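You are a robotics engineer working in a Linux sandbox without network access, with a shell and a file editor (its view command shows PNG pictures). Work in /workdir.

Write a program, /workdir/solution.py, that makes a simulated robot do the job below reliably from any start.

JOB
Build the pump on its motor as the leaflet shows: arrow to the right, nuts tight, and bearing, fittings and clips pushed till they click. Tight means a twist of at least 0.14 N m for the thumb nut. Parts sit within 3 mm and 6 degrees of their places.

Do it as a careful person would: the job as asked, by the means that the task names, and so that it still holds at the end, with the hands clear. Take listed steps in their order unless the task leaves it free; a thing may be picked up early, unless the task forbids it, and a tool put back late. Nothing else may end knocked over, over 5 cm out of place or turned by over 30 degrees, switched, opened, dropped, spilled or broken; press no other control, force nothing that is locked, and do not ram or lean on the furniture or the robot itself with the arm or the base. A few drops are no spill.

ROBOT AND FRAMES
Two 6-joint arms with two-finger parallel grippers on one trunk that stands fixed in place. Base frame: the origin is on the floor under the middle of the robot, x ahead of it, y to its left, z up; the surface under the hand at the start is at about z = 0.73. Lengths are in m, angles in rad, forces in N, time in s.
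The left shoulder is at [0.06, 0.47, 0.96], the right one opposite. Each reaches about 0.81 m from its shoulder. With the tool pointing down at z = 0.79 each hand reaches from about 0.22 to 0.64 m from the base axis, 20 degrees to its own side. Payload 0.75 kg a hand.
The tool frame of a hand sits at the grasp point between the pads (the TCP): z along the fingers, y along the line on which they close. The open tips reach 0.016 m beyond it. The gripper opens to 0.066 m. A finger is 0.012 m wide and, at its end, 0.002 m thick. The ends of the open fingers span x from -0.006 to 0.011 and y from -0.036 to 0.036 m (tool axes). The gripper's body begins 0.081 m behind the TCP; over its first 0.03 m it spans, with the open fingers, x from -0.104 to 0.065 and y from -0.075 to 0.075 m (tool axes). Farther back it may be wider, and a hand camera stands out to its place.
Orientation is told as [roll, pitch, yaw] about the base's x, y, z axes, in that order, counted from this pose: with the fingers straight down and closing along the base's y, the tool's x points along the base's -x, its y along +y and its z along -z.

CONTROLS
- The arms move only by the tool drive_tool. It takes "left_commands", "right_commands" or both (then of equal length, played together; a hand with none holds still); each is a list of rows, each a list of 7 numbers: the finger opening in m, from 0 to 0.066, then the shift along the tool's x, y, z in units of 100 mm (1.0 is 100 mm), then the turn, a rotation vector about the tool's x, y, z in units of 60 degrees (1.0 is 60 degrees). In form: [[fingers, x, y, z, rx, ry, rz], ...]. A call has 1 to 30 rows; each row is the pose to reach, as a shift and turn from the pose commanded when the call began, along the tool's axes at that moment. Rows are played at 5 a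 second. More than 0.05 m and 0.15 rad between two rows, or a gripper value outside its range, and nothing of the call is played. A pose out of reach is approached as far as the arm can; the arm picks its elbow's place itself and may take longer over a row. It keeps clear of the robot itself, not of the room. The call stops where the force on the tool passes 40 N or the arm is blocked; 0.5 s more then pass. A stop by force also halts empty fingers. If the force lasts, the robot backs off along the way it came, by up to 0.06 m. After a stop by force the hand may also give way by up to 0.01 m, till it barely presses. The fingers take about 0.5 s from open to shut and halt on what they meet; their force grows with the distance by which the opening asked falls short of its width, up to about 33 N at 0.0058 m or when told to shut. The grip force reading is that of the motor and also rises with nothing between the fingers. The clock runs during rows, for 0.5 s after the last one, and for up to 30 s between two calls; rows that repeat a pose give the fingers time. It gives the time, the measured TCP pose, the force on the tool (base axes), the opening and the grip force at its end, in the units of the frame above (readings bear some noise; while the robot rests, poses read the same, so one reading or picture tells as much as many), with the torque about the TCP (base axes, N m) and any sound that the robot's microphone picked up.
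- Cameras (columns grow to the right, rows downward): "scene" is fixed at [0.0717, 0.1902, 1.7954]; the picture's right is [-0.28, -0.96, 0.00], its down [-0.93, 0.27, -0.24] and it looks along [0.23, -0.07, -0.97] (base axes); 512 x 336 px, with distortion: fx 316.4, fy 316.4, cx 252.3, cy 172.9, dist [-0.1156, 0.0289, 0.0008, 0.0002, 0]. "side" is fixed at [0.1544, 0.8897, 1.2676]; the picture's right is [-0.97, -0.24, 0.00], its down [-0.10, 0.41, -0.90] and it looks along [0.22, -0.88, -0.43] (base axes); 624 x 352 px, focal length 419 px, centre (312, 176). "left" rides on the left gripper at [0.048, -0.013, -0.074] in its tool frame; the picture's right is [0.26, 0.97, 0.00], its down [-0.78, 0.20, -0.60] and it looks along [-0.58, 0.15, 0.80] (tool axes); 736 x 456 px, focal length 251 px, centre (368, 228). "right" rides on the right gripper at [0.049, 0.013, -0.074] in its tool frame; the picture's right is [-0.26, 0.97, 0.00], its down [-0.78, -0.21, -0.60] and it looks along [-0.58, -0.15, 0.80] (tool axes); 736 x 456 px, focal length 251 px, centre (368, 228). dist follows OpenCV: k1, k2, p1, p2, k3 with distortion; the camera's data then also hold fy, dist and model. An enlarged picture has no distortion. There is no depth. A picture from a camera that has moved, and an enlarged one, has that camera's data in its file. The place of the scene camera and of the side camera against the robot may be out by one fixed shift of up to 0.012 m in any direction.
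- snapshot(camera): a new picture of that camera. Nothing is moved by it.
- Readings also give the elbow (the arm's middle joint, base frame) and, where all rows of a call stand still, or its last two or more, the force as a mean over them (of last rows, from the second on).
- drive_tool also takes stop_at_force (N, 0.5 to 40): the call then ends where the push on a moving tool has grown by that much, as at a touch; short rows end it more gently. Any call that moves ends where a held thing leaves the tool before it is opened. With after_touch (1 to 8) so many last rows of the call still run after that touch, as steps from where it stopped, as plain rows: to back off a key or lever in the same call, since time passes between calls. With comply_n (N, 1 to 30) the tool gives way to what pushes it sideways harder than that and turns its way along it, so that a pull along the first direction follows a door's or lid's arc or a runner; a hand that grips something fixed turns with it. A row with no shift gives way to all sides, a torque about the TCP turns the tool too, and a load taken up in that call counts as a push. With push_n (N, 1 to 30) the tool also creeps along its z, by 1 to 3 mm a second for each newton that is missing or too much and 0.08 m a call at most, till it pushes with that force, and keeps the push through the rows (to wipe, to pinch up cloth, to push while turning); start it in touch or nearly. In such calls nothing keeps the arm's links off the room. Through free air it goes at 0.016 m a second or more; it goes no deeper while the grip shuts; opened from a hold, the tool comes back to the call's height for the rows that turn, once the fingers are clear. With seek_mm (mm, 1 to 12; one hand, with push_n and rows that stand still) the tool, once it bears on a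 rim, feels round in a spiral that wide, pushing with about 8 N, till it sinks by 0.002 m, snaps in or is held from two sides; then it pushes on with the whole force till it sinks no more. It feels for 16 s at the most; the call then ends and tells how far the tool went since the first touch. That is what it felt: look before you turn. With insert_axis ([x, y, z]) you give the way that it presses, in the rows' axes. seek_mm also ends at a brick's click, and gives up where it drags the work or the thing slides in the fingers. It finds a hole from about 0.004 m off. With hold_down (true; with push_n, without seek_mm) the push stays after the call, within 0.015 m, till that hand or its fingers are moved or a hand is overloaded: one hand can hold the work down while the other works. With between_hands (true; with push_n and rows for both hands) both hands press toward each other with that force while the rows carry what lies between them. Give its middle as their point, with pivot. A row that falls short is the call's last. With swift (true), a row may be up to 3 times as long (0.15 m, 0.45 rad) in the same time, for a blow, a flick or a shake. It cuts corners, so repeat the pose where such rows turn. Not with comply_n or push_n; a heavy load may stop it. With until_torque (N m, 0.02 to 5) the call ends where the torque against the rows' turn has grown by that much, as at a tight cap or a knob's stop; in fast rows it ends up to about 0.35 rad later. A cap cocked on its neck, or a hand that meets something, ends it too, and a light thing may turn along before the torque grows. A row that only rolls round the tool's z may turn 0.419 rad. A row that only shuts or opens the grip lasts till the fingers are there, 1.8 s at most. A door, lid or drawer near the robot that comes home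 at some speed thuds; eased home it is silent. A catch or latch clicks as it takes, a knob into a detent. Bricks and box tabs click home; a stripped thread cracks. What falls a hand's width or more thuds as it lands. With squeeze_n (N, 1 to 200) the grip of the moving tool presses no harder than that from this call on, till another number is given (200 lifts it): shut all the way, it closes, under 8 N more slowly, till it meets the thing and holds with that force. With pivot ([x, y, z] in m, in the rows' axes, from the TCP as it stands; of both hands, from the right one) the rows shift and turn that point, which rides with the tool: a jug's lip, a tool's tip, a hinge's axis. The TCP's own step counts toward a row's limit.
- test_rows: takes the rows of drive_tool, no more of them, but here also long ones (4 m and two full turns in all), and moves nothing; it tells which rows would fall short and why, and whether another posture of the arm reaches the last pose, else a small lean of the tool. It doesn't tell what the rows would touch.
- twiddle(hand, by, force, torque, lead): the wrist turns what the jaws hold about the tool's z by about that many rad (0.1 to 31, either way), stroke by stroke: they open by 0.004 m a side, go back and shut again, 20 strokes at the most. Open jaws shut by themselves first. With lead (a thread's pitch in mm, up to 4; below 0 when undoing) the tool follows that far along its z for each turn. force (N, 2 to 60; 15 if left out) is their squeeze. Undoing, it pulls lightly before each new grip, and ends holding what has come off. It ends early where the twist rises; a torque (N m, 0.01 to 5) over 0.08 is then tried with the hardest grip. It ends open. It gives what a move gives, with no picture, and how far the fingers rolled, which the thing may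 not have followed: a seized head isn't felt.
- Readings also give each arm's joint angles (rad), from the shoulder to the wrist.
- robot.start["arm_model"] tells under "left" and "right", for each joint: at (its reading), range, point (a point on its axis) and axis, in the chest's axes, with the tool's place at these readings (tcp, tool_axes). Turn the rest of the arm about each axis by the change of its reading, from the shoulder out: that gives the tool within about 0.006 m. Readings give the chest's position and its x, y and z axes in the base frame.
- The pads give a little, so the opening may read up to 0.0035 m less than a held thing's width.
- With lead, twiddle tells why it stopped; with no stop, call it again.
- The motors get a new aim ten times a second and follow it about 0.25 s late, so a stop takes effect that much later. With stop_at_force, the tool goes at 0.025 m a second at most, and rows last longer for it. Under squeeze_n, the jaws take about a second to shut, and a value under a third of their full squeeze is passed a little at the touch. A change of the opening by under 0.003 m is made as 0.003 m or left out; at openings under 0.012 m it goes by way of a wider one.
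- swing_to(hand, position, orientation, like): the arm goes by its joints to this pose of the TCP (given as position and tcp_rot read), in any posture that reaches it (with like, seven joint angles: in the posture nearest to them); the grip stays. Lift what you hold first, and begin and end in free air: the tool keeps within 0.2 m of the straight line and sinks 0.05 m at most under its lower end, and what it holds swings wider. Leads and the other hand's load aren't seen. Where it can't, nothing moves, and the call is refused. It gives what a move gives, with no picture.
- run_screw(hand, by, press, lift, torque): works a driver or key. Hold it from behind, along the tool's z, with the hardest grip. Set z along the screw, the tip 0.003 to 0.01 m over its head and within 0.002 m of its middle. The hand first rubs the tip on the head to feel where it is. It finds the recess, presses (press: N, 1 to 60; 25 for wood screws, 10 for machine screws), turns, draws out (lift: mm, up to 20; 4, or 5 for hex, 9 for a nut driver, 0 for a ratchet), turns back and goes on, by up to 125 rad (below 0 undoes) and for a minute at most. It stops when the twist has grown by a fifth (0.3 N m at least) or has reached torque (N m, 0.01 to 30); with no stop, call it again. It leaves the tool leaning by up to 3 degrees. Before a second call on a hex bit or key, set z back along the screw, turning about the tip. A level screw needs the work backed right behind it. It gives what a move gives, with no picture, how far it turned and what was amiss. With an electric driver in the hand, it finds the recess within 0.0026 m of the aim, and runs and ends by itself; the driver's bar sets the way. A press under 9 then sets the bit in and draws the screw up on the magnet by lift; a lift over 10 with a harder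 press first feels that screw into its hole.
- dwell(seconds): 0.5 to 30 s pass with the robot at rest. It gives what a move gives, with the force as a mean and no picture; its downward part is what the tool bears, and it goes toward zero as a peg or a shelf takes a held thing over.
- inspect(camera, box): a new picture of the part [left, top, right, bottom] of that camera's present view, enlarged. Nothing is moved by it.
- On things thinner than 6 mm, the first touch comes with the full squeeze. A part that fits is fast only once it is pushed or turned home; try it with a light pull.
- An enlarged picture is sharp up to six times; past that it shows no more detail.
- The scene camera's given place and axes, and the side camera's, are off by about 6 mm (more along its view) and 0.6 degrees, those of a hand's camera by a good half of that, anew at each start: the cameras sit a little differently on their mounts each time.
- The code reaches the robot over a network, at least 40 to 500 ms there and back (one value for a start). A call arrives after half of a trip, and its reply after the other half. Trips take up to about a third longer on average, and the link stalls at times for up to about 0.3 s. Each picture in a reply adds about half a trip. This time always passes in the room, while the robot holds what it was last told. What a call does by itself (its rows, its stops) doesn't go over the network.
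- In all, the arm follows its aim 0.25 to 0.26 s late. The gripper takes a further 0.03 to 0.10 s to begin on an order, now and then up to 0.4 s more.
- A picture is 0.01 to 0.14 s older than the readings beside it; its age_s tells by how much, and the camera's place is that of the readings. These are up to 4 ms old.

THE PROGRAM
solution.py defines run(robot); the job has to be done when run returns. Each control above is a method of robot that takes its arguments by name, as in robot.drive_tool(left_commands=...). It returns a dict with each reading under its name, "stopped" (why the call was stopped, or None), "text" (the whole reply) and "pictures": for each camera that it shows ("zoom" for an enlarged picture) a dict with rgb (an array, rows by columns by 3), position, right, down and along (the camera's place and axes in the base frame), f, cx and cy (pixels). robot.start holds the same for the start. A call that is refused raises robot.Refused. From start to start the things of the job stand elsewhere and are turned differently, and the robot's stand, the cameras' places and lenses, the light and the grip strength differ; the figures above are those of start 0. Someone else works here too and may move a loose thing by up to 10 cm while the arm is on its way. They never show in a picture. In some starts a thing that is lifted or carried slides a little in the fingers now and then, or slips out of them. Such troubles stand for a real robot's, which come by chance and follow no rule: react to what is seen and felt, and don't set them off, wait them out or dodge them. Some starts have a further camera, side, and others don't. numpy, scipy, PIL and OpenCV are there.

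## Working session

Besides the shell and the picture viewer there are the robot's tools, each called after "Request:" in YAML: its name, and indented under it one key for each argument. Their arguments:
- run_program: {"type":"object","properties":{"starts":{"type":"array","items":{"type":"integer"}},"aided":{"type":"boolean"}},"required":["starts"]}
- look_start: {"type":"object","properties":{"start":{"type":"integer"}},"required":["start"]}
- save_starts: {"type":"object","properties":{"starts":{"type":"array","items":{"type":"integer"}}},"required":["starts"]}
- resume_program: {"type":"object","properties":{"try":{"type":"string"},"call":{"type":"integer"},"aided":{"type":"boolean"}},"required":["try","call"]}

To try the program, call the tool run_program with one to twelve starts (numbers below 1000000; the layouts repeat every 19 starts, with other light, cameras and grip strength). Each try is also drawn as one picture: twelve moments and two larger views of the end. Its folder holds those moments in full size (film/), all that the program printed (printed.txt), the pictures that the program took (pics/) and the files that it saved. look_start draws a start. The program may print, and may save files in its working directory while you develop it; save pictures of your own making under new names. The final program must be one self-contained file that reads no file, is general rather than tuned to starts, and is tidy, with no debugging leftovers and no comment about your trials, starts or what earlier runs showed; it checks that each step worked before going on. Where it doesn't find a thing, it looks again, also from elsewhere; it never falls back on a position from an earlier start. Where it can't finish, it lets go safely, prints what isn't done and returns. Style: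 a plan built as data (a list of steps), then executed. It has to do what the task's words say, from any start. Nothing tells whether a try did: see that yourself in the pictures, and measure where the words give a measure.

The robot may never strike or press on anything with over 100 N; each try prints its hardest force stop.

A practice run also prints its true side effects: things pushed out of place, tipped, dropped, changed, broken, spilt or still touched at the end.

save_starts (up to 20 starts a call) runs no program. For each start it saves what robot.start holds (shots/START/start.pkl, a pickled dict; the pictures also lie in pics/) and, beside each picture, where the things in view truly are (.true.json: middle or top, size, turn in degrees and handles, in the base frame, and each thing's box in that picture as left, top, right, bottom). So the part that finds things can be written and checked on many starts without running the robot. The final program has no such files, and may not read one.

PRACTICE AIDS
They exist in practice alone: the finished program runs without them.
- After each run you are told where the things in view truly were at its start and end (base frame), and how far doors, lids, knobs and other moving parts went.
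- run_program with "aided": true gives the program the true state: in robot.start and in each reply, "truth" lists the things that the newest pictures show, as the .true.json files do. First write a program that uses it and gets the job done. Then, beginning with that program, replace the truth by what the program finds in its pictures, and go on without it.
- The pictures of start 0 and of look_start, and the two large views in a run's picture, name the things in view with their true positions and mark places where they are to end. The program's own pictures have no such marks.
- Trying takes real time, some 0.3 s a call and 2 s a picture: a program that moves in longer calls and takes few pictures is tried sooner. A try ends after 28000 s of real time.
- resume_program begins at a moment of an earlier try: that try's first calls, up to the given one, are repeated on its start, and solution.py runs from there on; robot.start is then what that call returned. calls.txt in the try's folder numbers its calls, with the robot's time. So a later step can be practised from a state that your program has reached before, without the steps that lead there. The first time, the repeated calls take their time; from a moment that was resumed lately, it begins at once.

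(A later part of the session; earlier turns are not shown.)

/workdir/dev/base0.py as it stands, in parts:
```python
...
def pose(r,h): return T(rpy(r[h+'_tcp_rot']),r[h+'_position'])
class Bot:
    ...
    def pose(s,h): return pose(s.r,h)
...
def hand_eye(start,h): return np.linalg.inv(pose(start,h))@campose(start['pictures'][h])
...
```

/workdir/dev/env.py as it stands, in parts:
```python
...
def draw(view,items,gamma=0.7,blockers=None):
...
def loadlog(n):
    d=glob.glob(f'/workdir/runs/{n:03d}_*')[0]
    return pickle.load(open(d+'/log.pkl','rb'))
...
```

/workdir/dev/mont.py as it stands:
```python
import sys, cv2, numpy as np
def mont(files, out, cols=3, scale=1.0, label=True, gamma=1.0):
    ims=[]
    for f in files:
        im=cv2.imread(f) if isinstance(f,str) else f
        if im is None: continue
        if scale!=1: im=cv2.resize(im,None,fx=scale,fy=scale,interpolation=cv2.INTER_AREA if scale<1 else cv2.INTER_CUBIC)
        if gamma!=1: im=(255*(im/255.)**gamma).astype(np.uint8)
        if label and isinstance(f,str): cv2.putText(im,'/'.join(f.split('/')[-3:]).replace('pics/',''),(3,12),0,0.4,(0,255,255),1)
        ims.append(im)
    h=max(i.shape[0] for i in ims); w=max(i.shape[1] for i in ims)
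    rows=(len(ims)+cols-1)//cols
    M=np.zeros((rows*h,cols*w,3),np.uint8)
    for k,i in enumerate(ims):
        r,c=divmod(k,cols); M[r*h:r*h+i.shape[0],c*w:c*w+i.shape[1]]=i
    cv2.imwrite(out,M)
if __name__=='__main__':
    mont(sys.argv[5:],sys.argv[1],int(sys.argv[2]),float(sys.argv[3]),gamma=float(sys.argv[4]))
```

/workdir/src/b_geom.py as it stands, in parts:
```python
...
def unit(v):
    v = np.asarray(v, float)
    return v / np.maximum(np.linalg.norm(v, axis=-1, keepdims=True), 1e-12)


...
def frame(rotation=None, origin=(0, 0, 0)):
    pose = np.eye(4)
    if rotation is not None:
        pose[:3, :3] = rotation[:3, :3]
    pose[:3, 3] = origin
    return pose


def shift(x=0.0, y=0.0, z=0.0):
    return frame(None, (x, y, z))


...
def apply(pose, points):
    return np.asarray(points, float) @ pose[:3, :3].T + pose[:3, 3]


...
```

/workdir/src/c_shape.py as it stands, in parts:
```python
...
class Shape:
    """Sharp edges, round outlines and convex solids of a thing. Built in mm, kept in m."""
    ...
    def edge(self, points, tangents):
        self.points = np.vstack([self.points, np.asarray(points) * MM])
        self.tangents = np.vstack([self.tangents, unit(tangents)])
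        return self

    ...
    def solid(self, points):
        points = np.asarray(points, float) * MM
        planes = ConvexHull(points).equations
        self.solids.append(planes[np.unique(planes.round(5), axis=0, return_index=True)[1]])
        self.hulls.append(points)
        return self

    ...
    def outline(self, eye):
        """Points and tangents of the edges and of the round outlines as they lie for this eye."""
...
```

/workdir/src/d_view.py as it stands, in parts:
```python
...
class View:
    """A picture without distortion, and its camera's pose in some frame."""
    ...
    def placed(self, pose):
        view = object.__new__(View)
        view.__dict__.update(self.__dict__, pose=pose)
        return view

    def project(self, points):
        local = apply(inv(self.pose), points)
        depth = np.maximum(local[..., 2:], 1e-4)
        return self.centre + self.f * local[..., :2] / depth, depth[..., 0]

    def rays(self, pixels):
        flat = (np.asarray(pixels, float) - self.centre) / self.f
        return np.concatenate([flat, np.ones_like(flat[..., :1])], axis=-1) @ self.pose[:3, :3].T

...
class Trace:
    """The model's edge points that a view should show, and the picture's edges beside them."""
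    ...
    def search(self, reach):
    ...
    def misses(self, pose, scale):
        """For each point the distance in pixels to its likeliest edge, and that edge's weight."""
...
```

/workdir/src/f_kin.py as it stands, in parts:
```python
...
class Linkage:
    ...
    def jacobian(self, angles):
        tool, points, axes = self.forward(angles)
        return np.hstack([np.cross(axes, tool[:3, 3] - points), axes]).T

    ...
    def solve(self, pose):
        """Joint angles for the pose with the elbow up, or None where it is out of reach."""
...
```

View /workdir/dev/m.png

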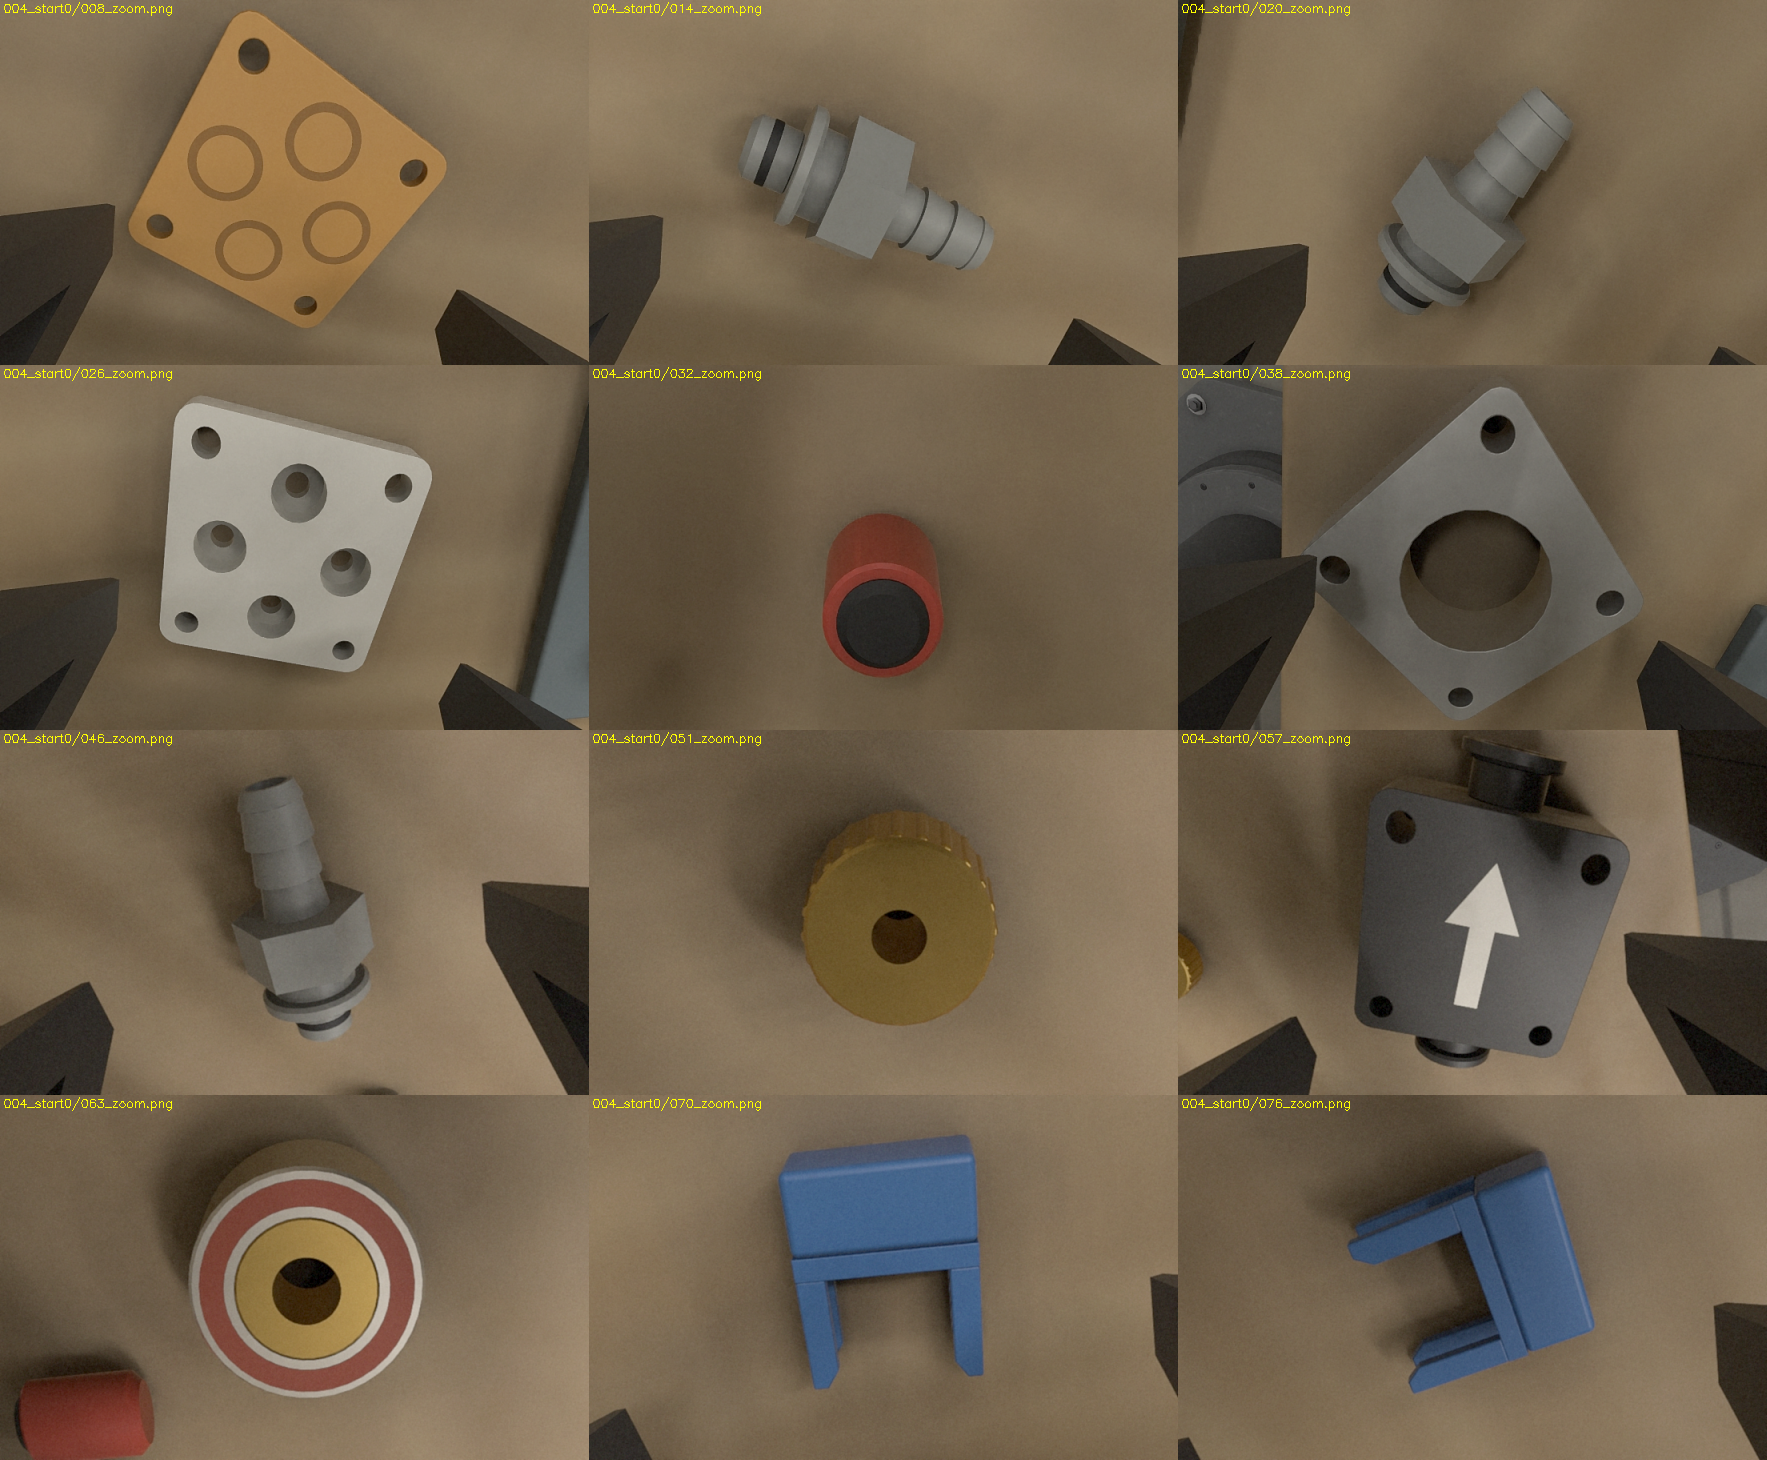

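View /workdir/dev/m2.png

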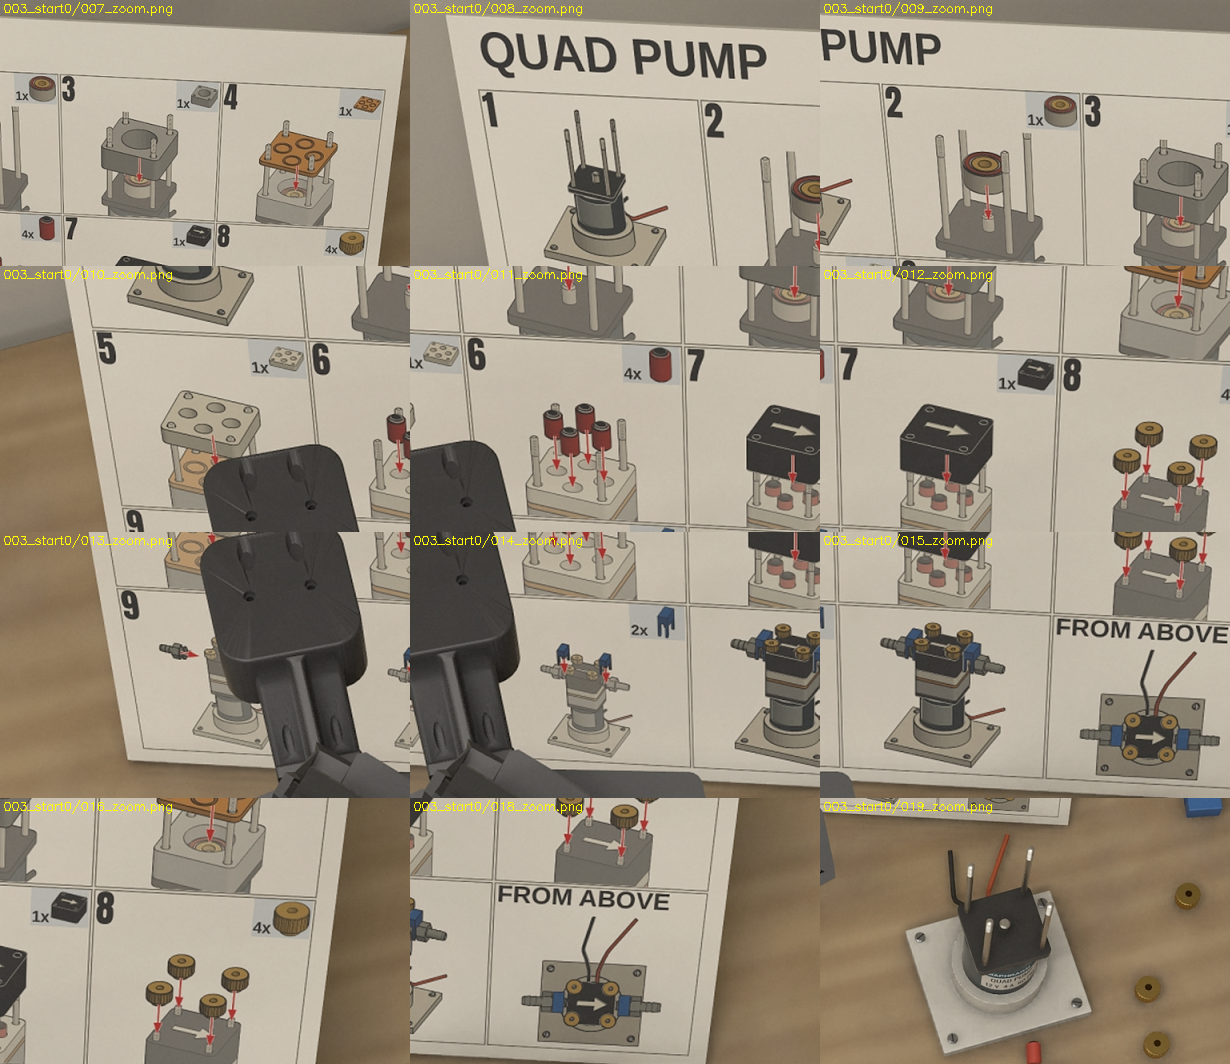

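```bash
cd /workdir; ls runs/010_start0/pics/*.png | tr '\n' ' '; cat > dev/t8.py <<'E'
from env import *
np.set_printoptions(precision=1,linewidth=250)
d,data=pickle.load(open('/workdir/runs/010_start0/data.pkl','rb'))
L=object.__new__(Linkage); L.__dict__.update(d)
for k,(qc,qm,w,P,st) in enumerate(data):
    J=L.jacobian(qm); tau=J.T@w
    print(k,'pos',P[:3,3]*1000,'F',w[:3],'e',(qc-qm)*1000,'tau',np.round(tau*10,1),st and st[:10])
E
cd dev; python3 t8.py | head -60
```

```text
runs/010_start0/pics/000_left.png runs/010_start0/pics/000_right.png runs/010_start0/pics/000_scene.png runs/010_start0/pics/000_side.png runs/010_start0/pics/006_zoom.png runs/010_start0/pics/007_left.png runs/010_start0/pics/009_zoom.png runs/010_start0/pics/012_zoom.png runs/010_start0/pics/014_zoom.png runs/010_start0/pics/015_left.png runs/010_start0/pics/019_zoom.png runs/010_start0/pics/020_right.png runs/010_start0/pics/022_zoom.png runs/010_start0/pics/025_zoom.png runs/010_start0/pics/027_zoom.png runs/010_start0/pics/028_right.png runs/010_start0/pics/035_zoom.png runs/010_start0/pics/036_zoom.png runs/010_start0/pics/040_zoom.png runs/010_start0/pics/041_zoom.png runs/010_start0/pics/051_zoom.png runs/010_start0/pics/053_zoom.png runs/010_start0/pics/056_zoom.png runs/010_start0/pics/058_zoom.png runs/010_start0/pics/060_zoom.png runs/010_start0/pics/063_zoom.png runs/010_start0/pics/065_zoom.png runs/010_start0/pics/067_zoom.png 0 pos [481.9 402.  773.8] F [-0.4 -0.   0.8] e [ 0.7  4.1 -0.2 -2.9 -2.2 -0.4] tau [ 0.2 -1.9  0.6  0.2  1.   0.2] None
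1 pos [481.8 401.3 763.2] F [-0.9 -0.   1. ] e [  0.3   2.6  -0.8 -12.6   0.2   7.5] tau [ 0.7 -2.6  1.4  0.2  1.1  0.1] None
2 pos [481.2 401.4 753.4] F [-0.7  0.1  1. ] e [ 0.1  3.6 -0.3 -9.1 -5.1  4. ] tau [ 0.4 -3.   0.6  0.   0.7 -0.1] None
3 pos [481.  401.3 749.2] F [-10.6   2.8  17.7] e [  0.6  20.7  -4.1  -9.5 -16.8   5.2] tau [ -4.9 -49.7  11.   -0.8  12.7   0.2] None
4 pos [481.2 401.4 748.9] F [-17.8   4.3  30.4] e [  1.5  33.8  -4.9  -6.8 -29.4   3.1] tau [ -6.  -85.5  17.7  -1.2  22.    0.1] None
5 pos [482.  403.5 749.6] F [-21.1   5.7  35.3] e [  8.8  49.5  -6.2 -14.9 -43.   11.4] tau [ -10.  -104.8   16.3   -1.6   19.9   -0. ] stopped in
6 pos [483.  403.4 749.3] F [-4.2  2.1  8. ] e [  8.2  62.5  -9.   -7.  -46.6   2.9] tau [ -6.1 -23.2   3.3  -1.1   4.9  -0.1] None
7 pos [483.3 403.6 749. ] F [-11.9   3.8  22.3] e [  9.7  75.9 -10.9  -5.7 -57.5   0.6] tau [ -7.7 -65.1   8.2  -1.4  13.6  -0.2] None
8 pos [483.3 403.4 748.9] F [-14.3   4.8  25.2] e [ 19.9  75.7 -11.1   3.7 -56.4  -1.5] tau [-10.8 -71.6  13.5  -1.6  17.2   0.1] None
9 pos [483.3 403.4 749. ] F [-14.1   7.9  26.4] e [ 32.6  76.2 -12.5  -3.4 -54.    6. ] tau [-23.3 -75.9  12.1  -4.5  16.   -1. ] None
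10 pos [483.3 403.5 749. ] F [-14.    5.6  25.3] e [ 21.8  76.2 -12.3 -10.2 -54.7  15.5] tau [-14.  -74.   10.7  -2.3  14.6  -0.4] None
11 pos [483.4 403.7 749. ] F [-14.    4.1  24.5] e [ 12.   75.8 -11.7 -23.3 -56.3  24.5] tau [ -7.8 -69.6  13.1  -1.7  16.8  -0.3] None
12 pos [483.3 403.6 748.9] F [-13.1   1.2  23.3] e [ -2.8  76.  -12.6  -4.5 -53.8   4.7] tau [  3.4 -68.7   8.5   0.4  14.4   0.1] None
13 pos [483.4 403.8 748.9] F [-13.1  -0.3  22.7] e [-12.7  75.3 -10.4 -14.4 -58.3  10.4] tau [ 10.5 -67.4   8.3   1.   14.5  -0.2] None
14 pos [483.4 403.7 748.9] F [-15.1   1.   24.7] e [ -0.8  75.7 -11.9 -17.3 -55.3  13.3] tau [  5.5 -69.2  15.3   0.8  19.    0.4] None
15 pos [483.4 403.7 748.9] F [-14.2   3.7  25.1] e [ 12.   75.6 -11.6 -23.5 -56.   24.7] tau [ -6.  -72.   12.2  -1.1  16.9  -0.1] None
16 pos [483.4 403.5 748.9] F [-14.4   3.3  26.7] e [  8.6  81.8 -12.2  -1.3 -53.7   2. ] tau [ -4.1 -79.1   8.6  -0.6  15.7   0. ] None
17 pos [483.4 403.6 748.8] F [-15.2   4.2  29. ] e [  8.9  87.6 -12.2  -1.7 -53.4   2.7] tau [ -7.1 -87.6   7.1  -2.   15.2  -0.8] None
18 pos [483.4 403.6 748.9] F [-15.6   4.5  28.4] e [  9.1  81.8 -12.2  -3.4 -53.9  -0.2] tau [ -8.8 -83.5  10.7  -1.4  16.7  -0.1] None
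19 pos [483.3 403.6 749. ] F [-12.5   2.6  22.8] e [  9.   76.1 -11.9  -1.8 -55.4  -1.9] tau [ -2.9 -67.9   7.3  -0.2  12.9   0.3] None
20 pos [483.3 403.4 749. ] F [-12.2   2.1  19.8] e [  8.1  69.9 -11.    2.6 -56.7   0.6] tau [ -1.3 -55.8  12.6   0.1  14.2   0.5] None
21 pos [483.3 403.5 749.1] F [-11.8   3.9  18.8] e [  9.2  64.2 -11.   -3.4 -57.6   2.6] tau [ -8.  -51.2  14.8  -2.   14.4  -0.5] None
22 pos [483.3 403.5 749. ] F [-11.6   3.   19. ] e [  7.5  70.  -11.3   8.5 -56.1 -10.3] tau [ -5.1 -53.   12.8  -0.7  14.1   0.2] None
23 pos [483.4 403.5 749. ] F [-12.7   3.8  22.7] e [  7.2  76.3 -12.5   9.5 -52.8 -11.7] tau [ -7.4 -65.   10.8  -1.5  15.   -0.3] None
24 pos [483.4 403.6 749. ] F [-11.3   3.7  23.9] e [  8.4  76.2  -4.4   1.7 -53.6  -9.6] tau [ -7.5 -73.2   1.9  -1.3  11.8  -0.3] None
25 pos [483.3 403.8 749. ] F [-8.8  2.9 22.9] e [ 10.9  77.5  -1.9 -21.4 -43.8  17.2] tau [ -6.4 -75.8  -8.6  -0.5   5.9   0.2] None
26 pos [483.2 403.8 749.1] F [-8.8  1.6 20.8] e [ 10.   77.7  -9.  -12.2 -46.3   9.2] tau [ -1.7 -67.9  -5.4   0.6   6.5   0.6] None
27 pos [483.4 403.7 749. ] F [-11.8   3.9  22.2] e [ 10.9  76.7 -15.  -19.6 -49.   18.2] tau [ -8.  -65.6   7.3  -1.8  12.5  -0.5] None
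28 pos [483.4 403.5 749. ] F [-15.6   3.1  23.4] e [  7.7  76.6 -22.    3.6 -50.1  -6.3] tau [ -2.9 -63.2  20.5  -0.5  18.9   0.3] None
29 pos [483.5 403.6 749. ] F [-17.9   4.8  24. ] e [ 10.6  75.4 -25.9 -11.6 -58.7  11.8] tau [ -8.4 -60.5  30.1  -1.7  23.1   0.2] None
30 pos [483.4 403.3 749.1] F [-16.8   3.6  25.6] e [  8.7  75.9 -18.4  -2.7 -57.8   1.4] tau [ -3.6 -68.6  22.5  -1.1  21.7  -0.1] None
31 pos [483.4 403.4 749.1] F [-14.6   4.7  26.2] e [ 10.8  75.7 -10.1 -16.8 -59.3  12.2] tau [ -9.3 -75.3  12.4  -2.   17.4  -0.5] None
32 pos [483.5 403.6 749.1] F [-15.    4.1  25.7] e [ 11.1  75.7 -10.    9.2 -58.9  -8.4] tau [ -6.9 -72.7  14.7  -1.7  18.2  -0.4] None
33 pos [483.7 404.  749. ] F [-14.3   5.8  24.9] e [ 13.2  75.5 -11.1  23.3 -56.  -15.7] tau [-13.7 -70.6  14.1  -3.2  16.5  -1. ] None
34 pos [483.7 403.9 749. ] F [-14.2   4.2  25.4] e [ 13.6  75.4 -10.8  -5.9 -56.8  -4.8] tau [ -8.4 -73.3  11.6  -1.2  16.3   0.3] None
35 pos [483.6 403.6 749. ] F [-13.1   2.5  23.2] e [ 10.4  75.6 -11.2 -12.  -55.4   0.7] tau [ -2.8 -68.5   9.1   0.3  14.    0.8] None
36 pos [483.4 403.2 748.9] F [-12.1   2.3  22.7] e [  6.1  75.6 -10.9 -10.6 -55.4   6.3] tau [ -1.8 -68.4   5.6  -0.1  12.4   0.2] None
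37 pos [483.4 402.8 748.9] F [-13.1   1.5  22.9] e [  0.2  75.3  -9.2   4.9 -57.3 -11.6] tau [  2.  -67.8   8.7   0.7  14.1   0.4] None
38 pos [483.5 402.9 748.9] F [-13.8   3.7  25.6] e [  4.2  75.5 -10.7  -1.5 -54.5  11. ] tau [ -5.4 -75.1   9.3  -1.6  15.9  -0.7] None
39 pos [483.7 403.3 748.9] F [-14.1   4.9  25.1] e [  8.2  75.2 -10.8  -0.7 -54.4  10.6] tau [-10.  -71.8  12.6  -2.6  16.7  -1. ] None
40 pos [483.7 403.4 749. ] F [-8.8  3.4 20.3] e [ 10.6  74.   -4.9  -9.4 -47.4   8.6] tau [ -8.2 -66.2  -4.   -1.4   6.4  -0.5] None
41 pos [483.7 403.3 749.1] F [-3.7  1.1 15.5] e [  8.6  73.5  -1.3   8.  -34.3  -5.4] tau [ -1.9 -57.7 -17.6   0.1  -1.   -0.1] None
42 pos [483.8 403.2 749. ] F [-8.1  2.3 19.6] e [  8.1  73.   -0.9  10.5 -54.  -10.2] tau [ -3.8 -64.4  -5.6  -1.    6.3  -0.6] None
43 pos [483.9 403.5 748.9] F [-14.5   4.5  25.8] e [ 12.3  74.2  -7.8 -24.3 -60.8  23.7] tau [ -8.9 -73.8  12.6  -1.8  17.2  -0.2] None
44 pos [483.8 403.3 748.8] F [-19.8   4.3  30.2] e [  6.5  75.5 -13.1   9.7 -68.2 -12.4] tau [ -5.  -80.   27.4  -0.9  25.9   0.3] None
45 pos [483.8 403.4 748.8] F [-22.7   5.3  31.6] e [  7.8  76.1 -16.1  -2.8 -82.7  -0.9] tau [ -7.4 -79.7  37.4  -1.7  30.4   0. ] None
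46 pos [483.7 403.4 748.9] F [-19.6   4.1  28.6] e [  6.7  76.7 -16.8   5.8 -61.9 -10.2] tau [ -4.1 -75.3  28.4  -1.2  24.9  -0.1] None
47 pos [483.6 403.5 749. ] F [-14.1   4.2  23.9] e [  6.8  76.8 -15.7   8.7 -45.  -13. ] tau [ -7.8 -68.8  12.9  -1.8  15.2  -0.6] None
48 pos [483.7 403.9 749. ] F [-12.7   3.7  23. ] e [  8.2  76.8 -15.6   4.4 -45.1  -1.6] tau [ -7.  -67.9   8.6  -1.3  13.2  -0.3] None
49 pos [483.8 404.2 749. ] F [-12.5   2.8  22.8] e [  8.5  76.8 -16.    7.7 -43.8  -4.5] tau [ -3.2 -67.5   7.8  -1.1  13.   -0.5] None
50 pos [483.9 404.1 749. ] F [-13.3   2.9  23.1] e [ 10.5  76.3 -14.9  -9.3 -46.2  -4.3] tau [ -4.1 -67.6  10.4   0.   14.    0.7] None
51 pos [483.9 403.6 749. ] F [-12.9   3.6  23. ] e [  9.9  76.  -14.  -12.7 -47.8   4.8] tau [ -7.2 -67.8   9.   -0.7  13.1   0.4] None
52 pos [483.9 403.4 748.9] F [-12.3   2.6  22.9] e [  8.3  75.8 -14.1  -3.8 -46.6  -9.2] tau [ -3.8 -68.7   6.6   0.3  12.5   0.9] None
53 pos [483.9 402.9 748.9] F [-13.    3.1  23.1] e [  7.7  75.7 -14.1  -9.2 -46.4   2. ] tau [ -5.  -68.    9.    0.   13.4   0.7] None
54 pos [484.  403.1 748.9] F [-13.4   4.3  23.1] e [  8.4  75.5 -13.4  -9.7 -47.3  16.5] tau [ -8.8 -67.   11.5  -1.7  14.2  -0.4] None
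55 pos [484.2 403.6 748.9] F [-12.3   3.4  22.5] e [  8.3  75.  -11.5   2.3 -50.1  -4.6] tau [ -5.6 -66.8   7.7  -1.7  12.7  -0.7] None
56 pos [480.  403.8 791.9] F [ 0.7  0.1 -1.4] e [  8.1  26.5   2.5 -13.6 -40.2  17.1] tau [-0.7  4.7  0.5 -0.3 -0.8 -0.2] None
```

```bash
cd /workdir; P=runs/010_start0/pics; python3 dev/mont.py dev/m.png 3 0.85 0.5 $P/006_zoom.png $P/009_zoom.png $P/012_zoom.png $P/014_zoom.png $P/007_left.png $P/015_left.png $P/035_zoom.png $P/036_zoom.png $P/019_zoom.png $P/040_zoom.png $P/041_zoom.png $P/025_zoom.png
```

```text
(no output)
```

View /workdir/dev/m.png

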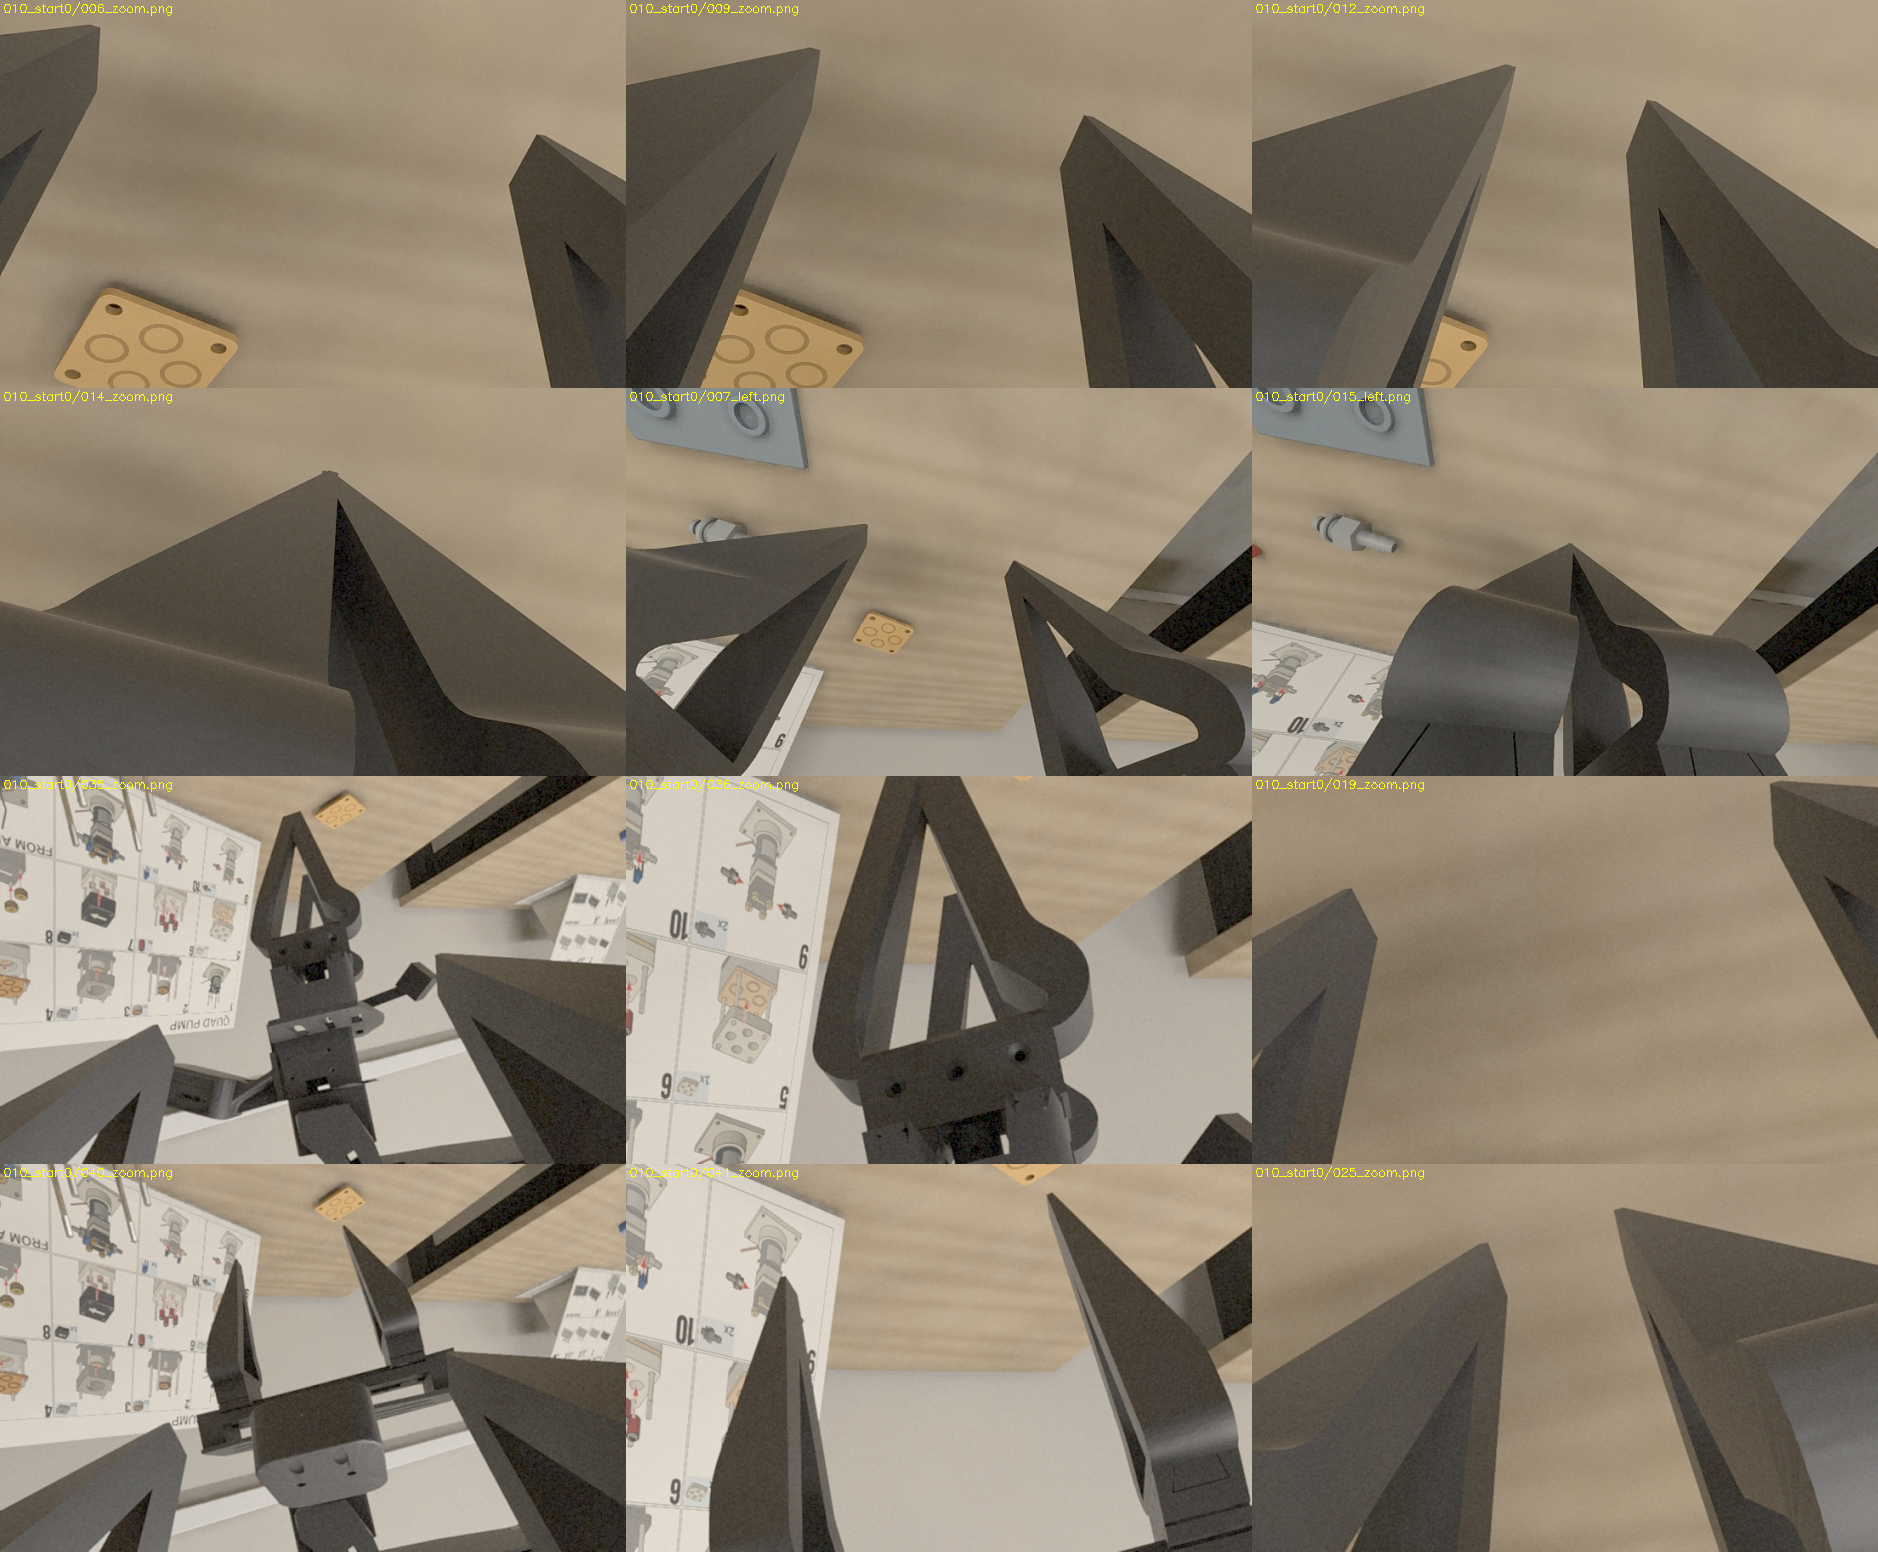

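```bash
cd /workdir/dev; cat > t9.py <<'E'
from env import *
import base0 as B
L=loadlog(10); st=L[0][2]
obs={'left':[], 'right':[]}; last=st
for n,k,r in L[1:]:
    if n=='inspect' and k['box']==[246,150,490,302]:
        h=k['camera']; v=View(r['pictures']['zoom']); obs[h].append((last[h+'_opening'],v.placed(B.hand_eye(st,h)),inv(B.pose(last,h))@v.pose))
    elif n=='snapshot':
        h=k['camera']; v=View(r['pictures'][h]); obs[h].append((last[h+'_opening'],v.placed(B.hand_eye(st,h)),None))
    elif 'left_position' in r: last=r
for h in obs:
    for k,(w,v,E) in enumerate(obs[h]):
        if E is not None: obs[h][k]=(w,v.placed(E),E)
if __name__=='__main__':
    print([(round(w*1000,1),v.f,v.centre) for w,v,_ in obs['left']], obs['left'][0][2], B.hand_eye(st,'left'))
    zs=[o for o in obs['left'] if o[2] is not None]
    pts={'A out':(-1,[(88,25),(810,47),(1506,65)]),'A in+':(-1,[(100,28),(820,50),(1516,67)]),'A in-':(-1,[(97,91),(811,110),(1502,127)]),'A apex':(-1,[(43,128),(777,151),(1481,172)]),
     'B in+':(1,[(537,135),(1084,116),(1647,100)]),'B in-':(1,[(509,185),(1060,168),(1626,155)]),'B apex':(1,[(564,241),(1102,222),(1659,207)])}
    for name,(s,px) in pts.items():
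        A=np.zeros((3,3)); b=np.zeros(3)
        for k,p in enumerate(px):
            w,v,_=zs[k]; d=unit(v.rays((np.array(p)-(626*k,0))/.85)); o=v.pose[:3,3]-s*w/2*Y; M=np.eye(3)-np.outer(d,d); A+=M; b+=M@o
        print(name,np.linalg.solve(A,b)*1000)
E
python3 t9.py
```

```text
[(66.1, 751.7, array([367.5, 233.5])), (66.1, 250.6, array([367.5, 227.5])), (39.9, 751.7, array([367.5, 233.5])), (19.9, 751.7, array([367.5, 233.5])), (0.0, 751.7, array([367.5, 233.5])), (0.0, 250.6, array([367.5, 227.5]))] [[ 0.2549 -0.775  -0.5783  0.0469]
 [ 0.967   0.2049  0.1516 -0.013 ]
 [ 0.001  -0.5978  0.8016 -0.0736]
 [ 0.      0.      0.      1.    ]] [[ 0.2553 -0.7753 -0.5777  0.0467]
 [ 0.9668  0.2043  0.1532 -0.0131]
 [-0.0007 -0.5977  0.8017 -0.0729]
 [ 0.      0.      0.      1.    ]]
A out [ 6.8399 -1.1821 10.8985]
A in+ [ 6.5036  0.2485 11.5803]
A in- [-3.8293  0.3061 12.0778]
A apex [-0.1927 -1.6489 -5.7913]
B in+ [ 6.7974 -0.0201 10.3763]
B in- [-3.1048  0.0421 10.6208]
B apex [ 0.3583  2.0306 -6.5116]
```

```bash
cd /workdir/dev; cat >> env.py <<'E'
def fitgen(items,p,free,sig,reach=(12,8,5,3,3),blockers=None,verbose=True):
    """items(p)->[(shape,pose,view)]; numeric fit of the named parameters"""
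    p=dict(p); p0=dict(p); s=np.array([sig.get(k,2.) if isinstance(sig,dict) else sig for k in free])
    for R in reach:
        base=items(p); alts=[items({**p,k:p[k]+1e-3}) for k in free]; data=[]
        for i,(sh,P,v) in enumerate(base):
            t=Trace(sh,P,v,blockers,spacing=3).search(R)
            if not len(t.points): continue
            J=np.zeros((len(t.points),len(free))); n0=len(sh.outline(apply(inv(P),v.pose[:3,3]))[0])
            for j,a in enumerate(alts):
                sh2,P2,v2=a[i]; o=sh2.outline(apply(inv(P2),v2.pose[:3,3]))[0]
                if len(o)==n0: J[:,j]=((v2.project(apply(P2,o[t.index]))[0]-t.pixels)*t.normals).sum(1)/1e-3
            data.append((t,P,J,t.offsets.copy()))
        dp=np.zeros(len(free))
        for scale in np.geomspace(.6*R,max(.25*R,.8),7):
            H=np.diag(1/s**2); g=(np.array([p0[k]-p[k] for k in free])-dp)/s**2; W=[]
            for t,P,J,o in data:
                t.offsets=o-(J@dp)[:,None]; m,w=t.misses(P,scale); H=H+(J.T*w)@J/scale**2; g=g+(J.T*w)@m/scale**2; W.append(w.mean())
            dp+=np.linalg.solve(H,g)
        for k,x in zip(free,dp): p[k]+=x
    sd=np.sqrt(np.diag(np.linalg.inv(H)))
    if verbose: print(', '.join(f'{k}={p[k]:.2f}({x:.2f})' for k,x in zip(free,sd)),'| support',np.round(W,2))
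    return p
def P6(p,n): return frame(rot(np.array([p[n+k] for k in 'abc'])*DEG),np.array([p[n+k] for k in 'xyz'])*MM)
E
cat > t10.py <<'E'
from t9 import *
def finger(s,xa=-5,xb=5,zt=12,g0=0,gs=.1,t0=1.4,ts=.35,ka=.3,kb=.3,xw=0,zw=-6,wa=.3,wb=.3,zl=-30,**_):
    def P(x,z,outer=0): return np.array([x,s*((t0+ts*(zt-z)) if outer else (g0+gs*(zt-z))),z])
    S=Shape(); d=zt-zl
    A0,B0,A1,B1=(xa,zt),(xb,zt),(xa-ka*d,zl),(xb+kb*d,zl)
    def line(a,b,n): 
        sh=(np.arange(n)[:,None]+1)/(n+1); S.edge(a+sh*(b-a),np.tile(b-a,(n,1)))
    line(P(*A0),P(*B0),10); line(P(*A0),P(*A1),45); line(P(*B0),P(*B1),45); line(P(*B0,1),P(*B1,1),45); line(P(*B0),P(*B0,1),2)
    line(P(xw,zw),P(xw-wa*(zw-zl),zl),25); line(P(xw,zw),P(xw+wb*(zw-zl),zl),25)
    return S.solid([P(*c,o) for c in(A0,B0,A1,B1) for o in(0,1)])
def items(p):
    out=[]
    for h,n in(('left','l'),('right','r')):
        for w,v,E in obs[h]:
            if E is None or w<.01: continue
            for s in(-1,1): out.append((finger(s,**p),P6(p,n)@shift(0,s*w/2,0),v))
    return out
if __name__=='__main__':
    p=dict(xa=-3.5,xb=6.6,zt=11.3,g0=0,gs=.11,t0=1.4,ts=.33,ka=.3,kb=.3,xw=0,zw=-6,wa=.25,wb=.3,**{n+k:0. for n in'lr' for k in'xyzabc'})
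    sig=dict(gs=.05,ts=.1,ka=.1,kb=.1,wa=.1,wb=.1,**{n+k:.5 for n in'lr' for k in'abc'})
    p=fitgen(items,p,list(p),sig,reach=(40,30,20,12,8,5,3))
    pickle.dump(p,open('finger.pkl','wb'))
    I=items(p); mont([draw(I[k][2],[I[k][:2],I[k+1][:2]],.5) for k in range(0,12,2)],'m.png',3,.7)
E
python3 t10.py
```

```text
xa=-3.38(1.81), xb=6.16(1.03), zt=13.72(1.20), g0=3.36(0.12), gs=-0.02(0.00), t0=2.75(0.11), ts=0.07(0.00), ka=0.29(0.05), kb=0.35(0.01), xw=0.45(1.25), zw=-5.83(1.84), wa=0.22(0.06), wb=0.31(0.05), lx=-1.01(1.01), ly=0.87(0.07), lz=-0.20(1.15), la=-2.55(0.10), lb=-0.43(0.35), lc=0.10(0.05), rx=1.14(1.01), ry=0.52(0.07), rz=2.76(1.16), ra=2.10(0.11), rb=0.35(0.35), rc=0.77(0.05) | support [0.68 0.16 0.51 0.63 0.06 0.35 0.31 0.68 0.53 0.52 0.29 0.12]
```

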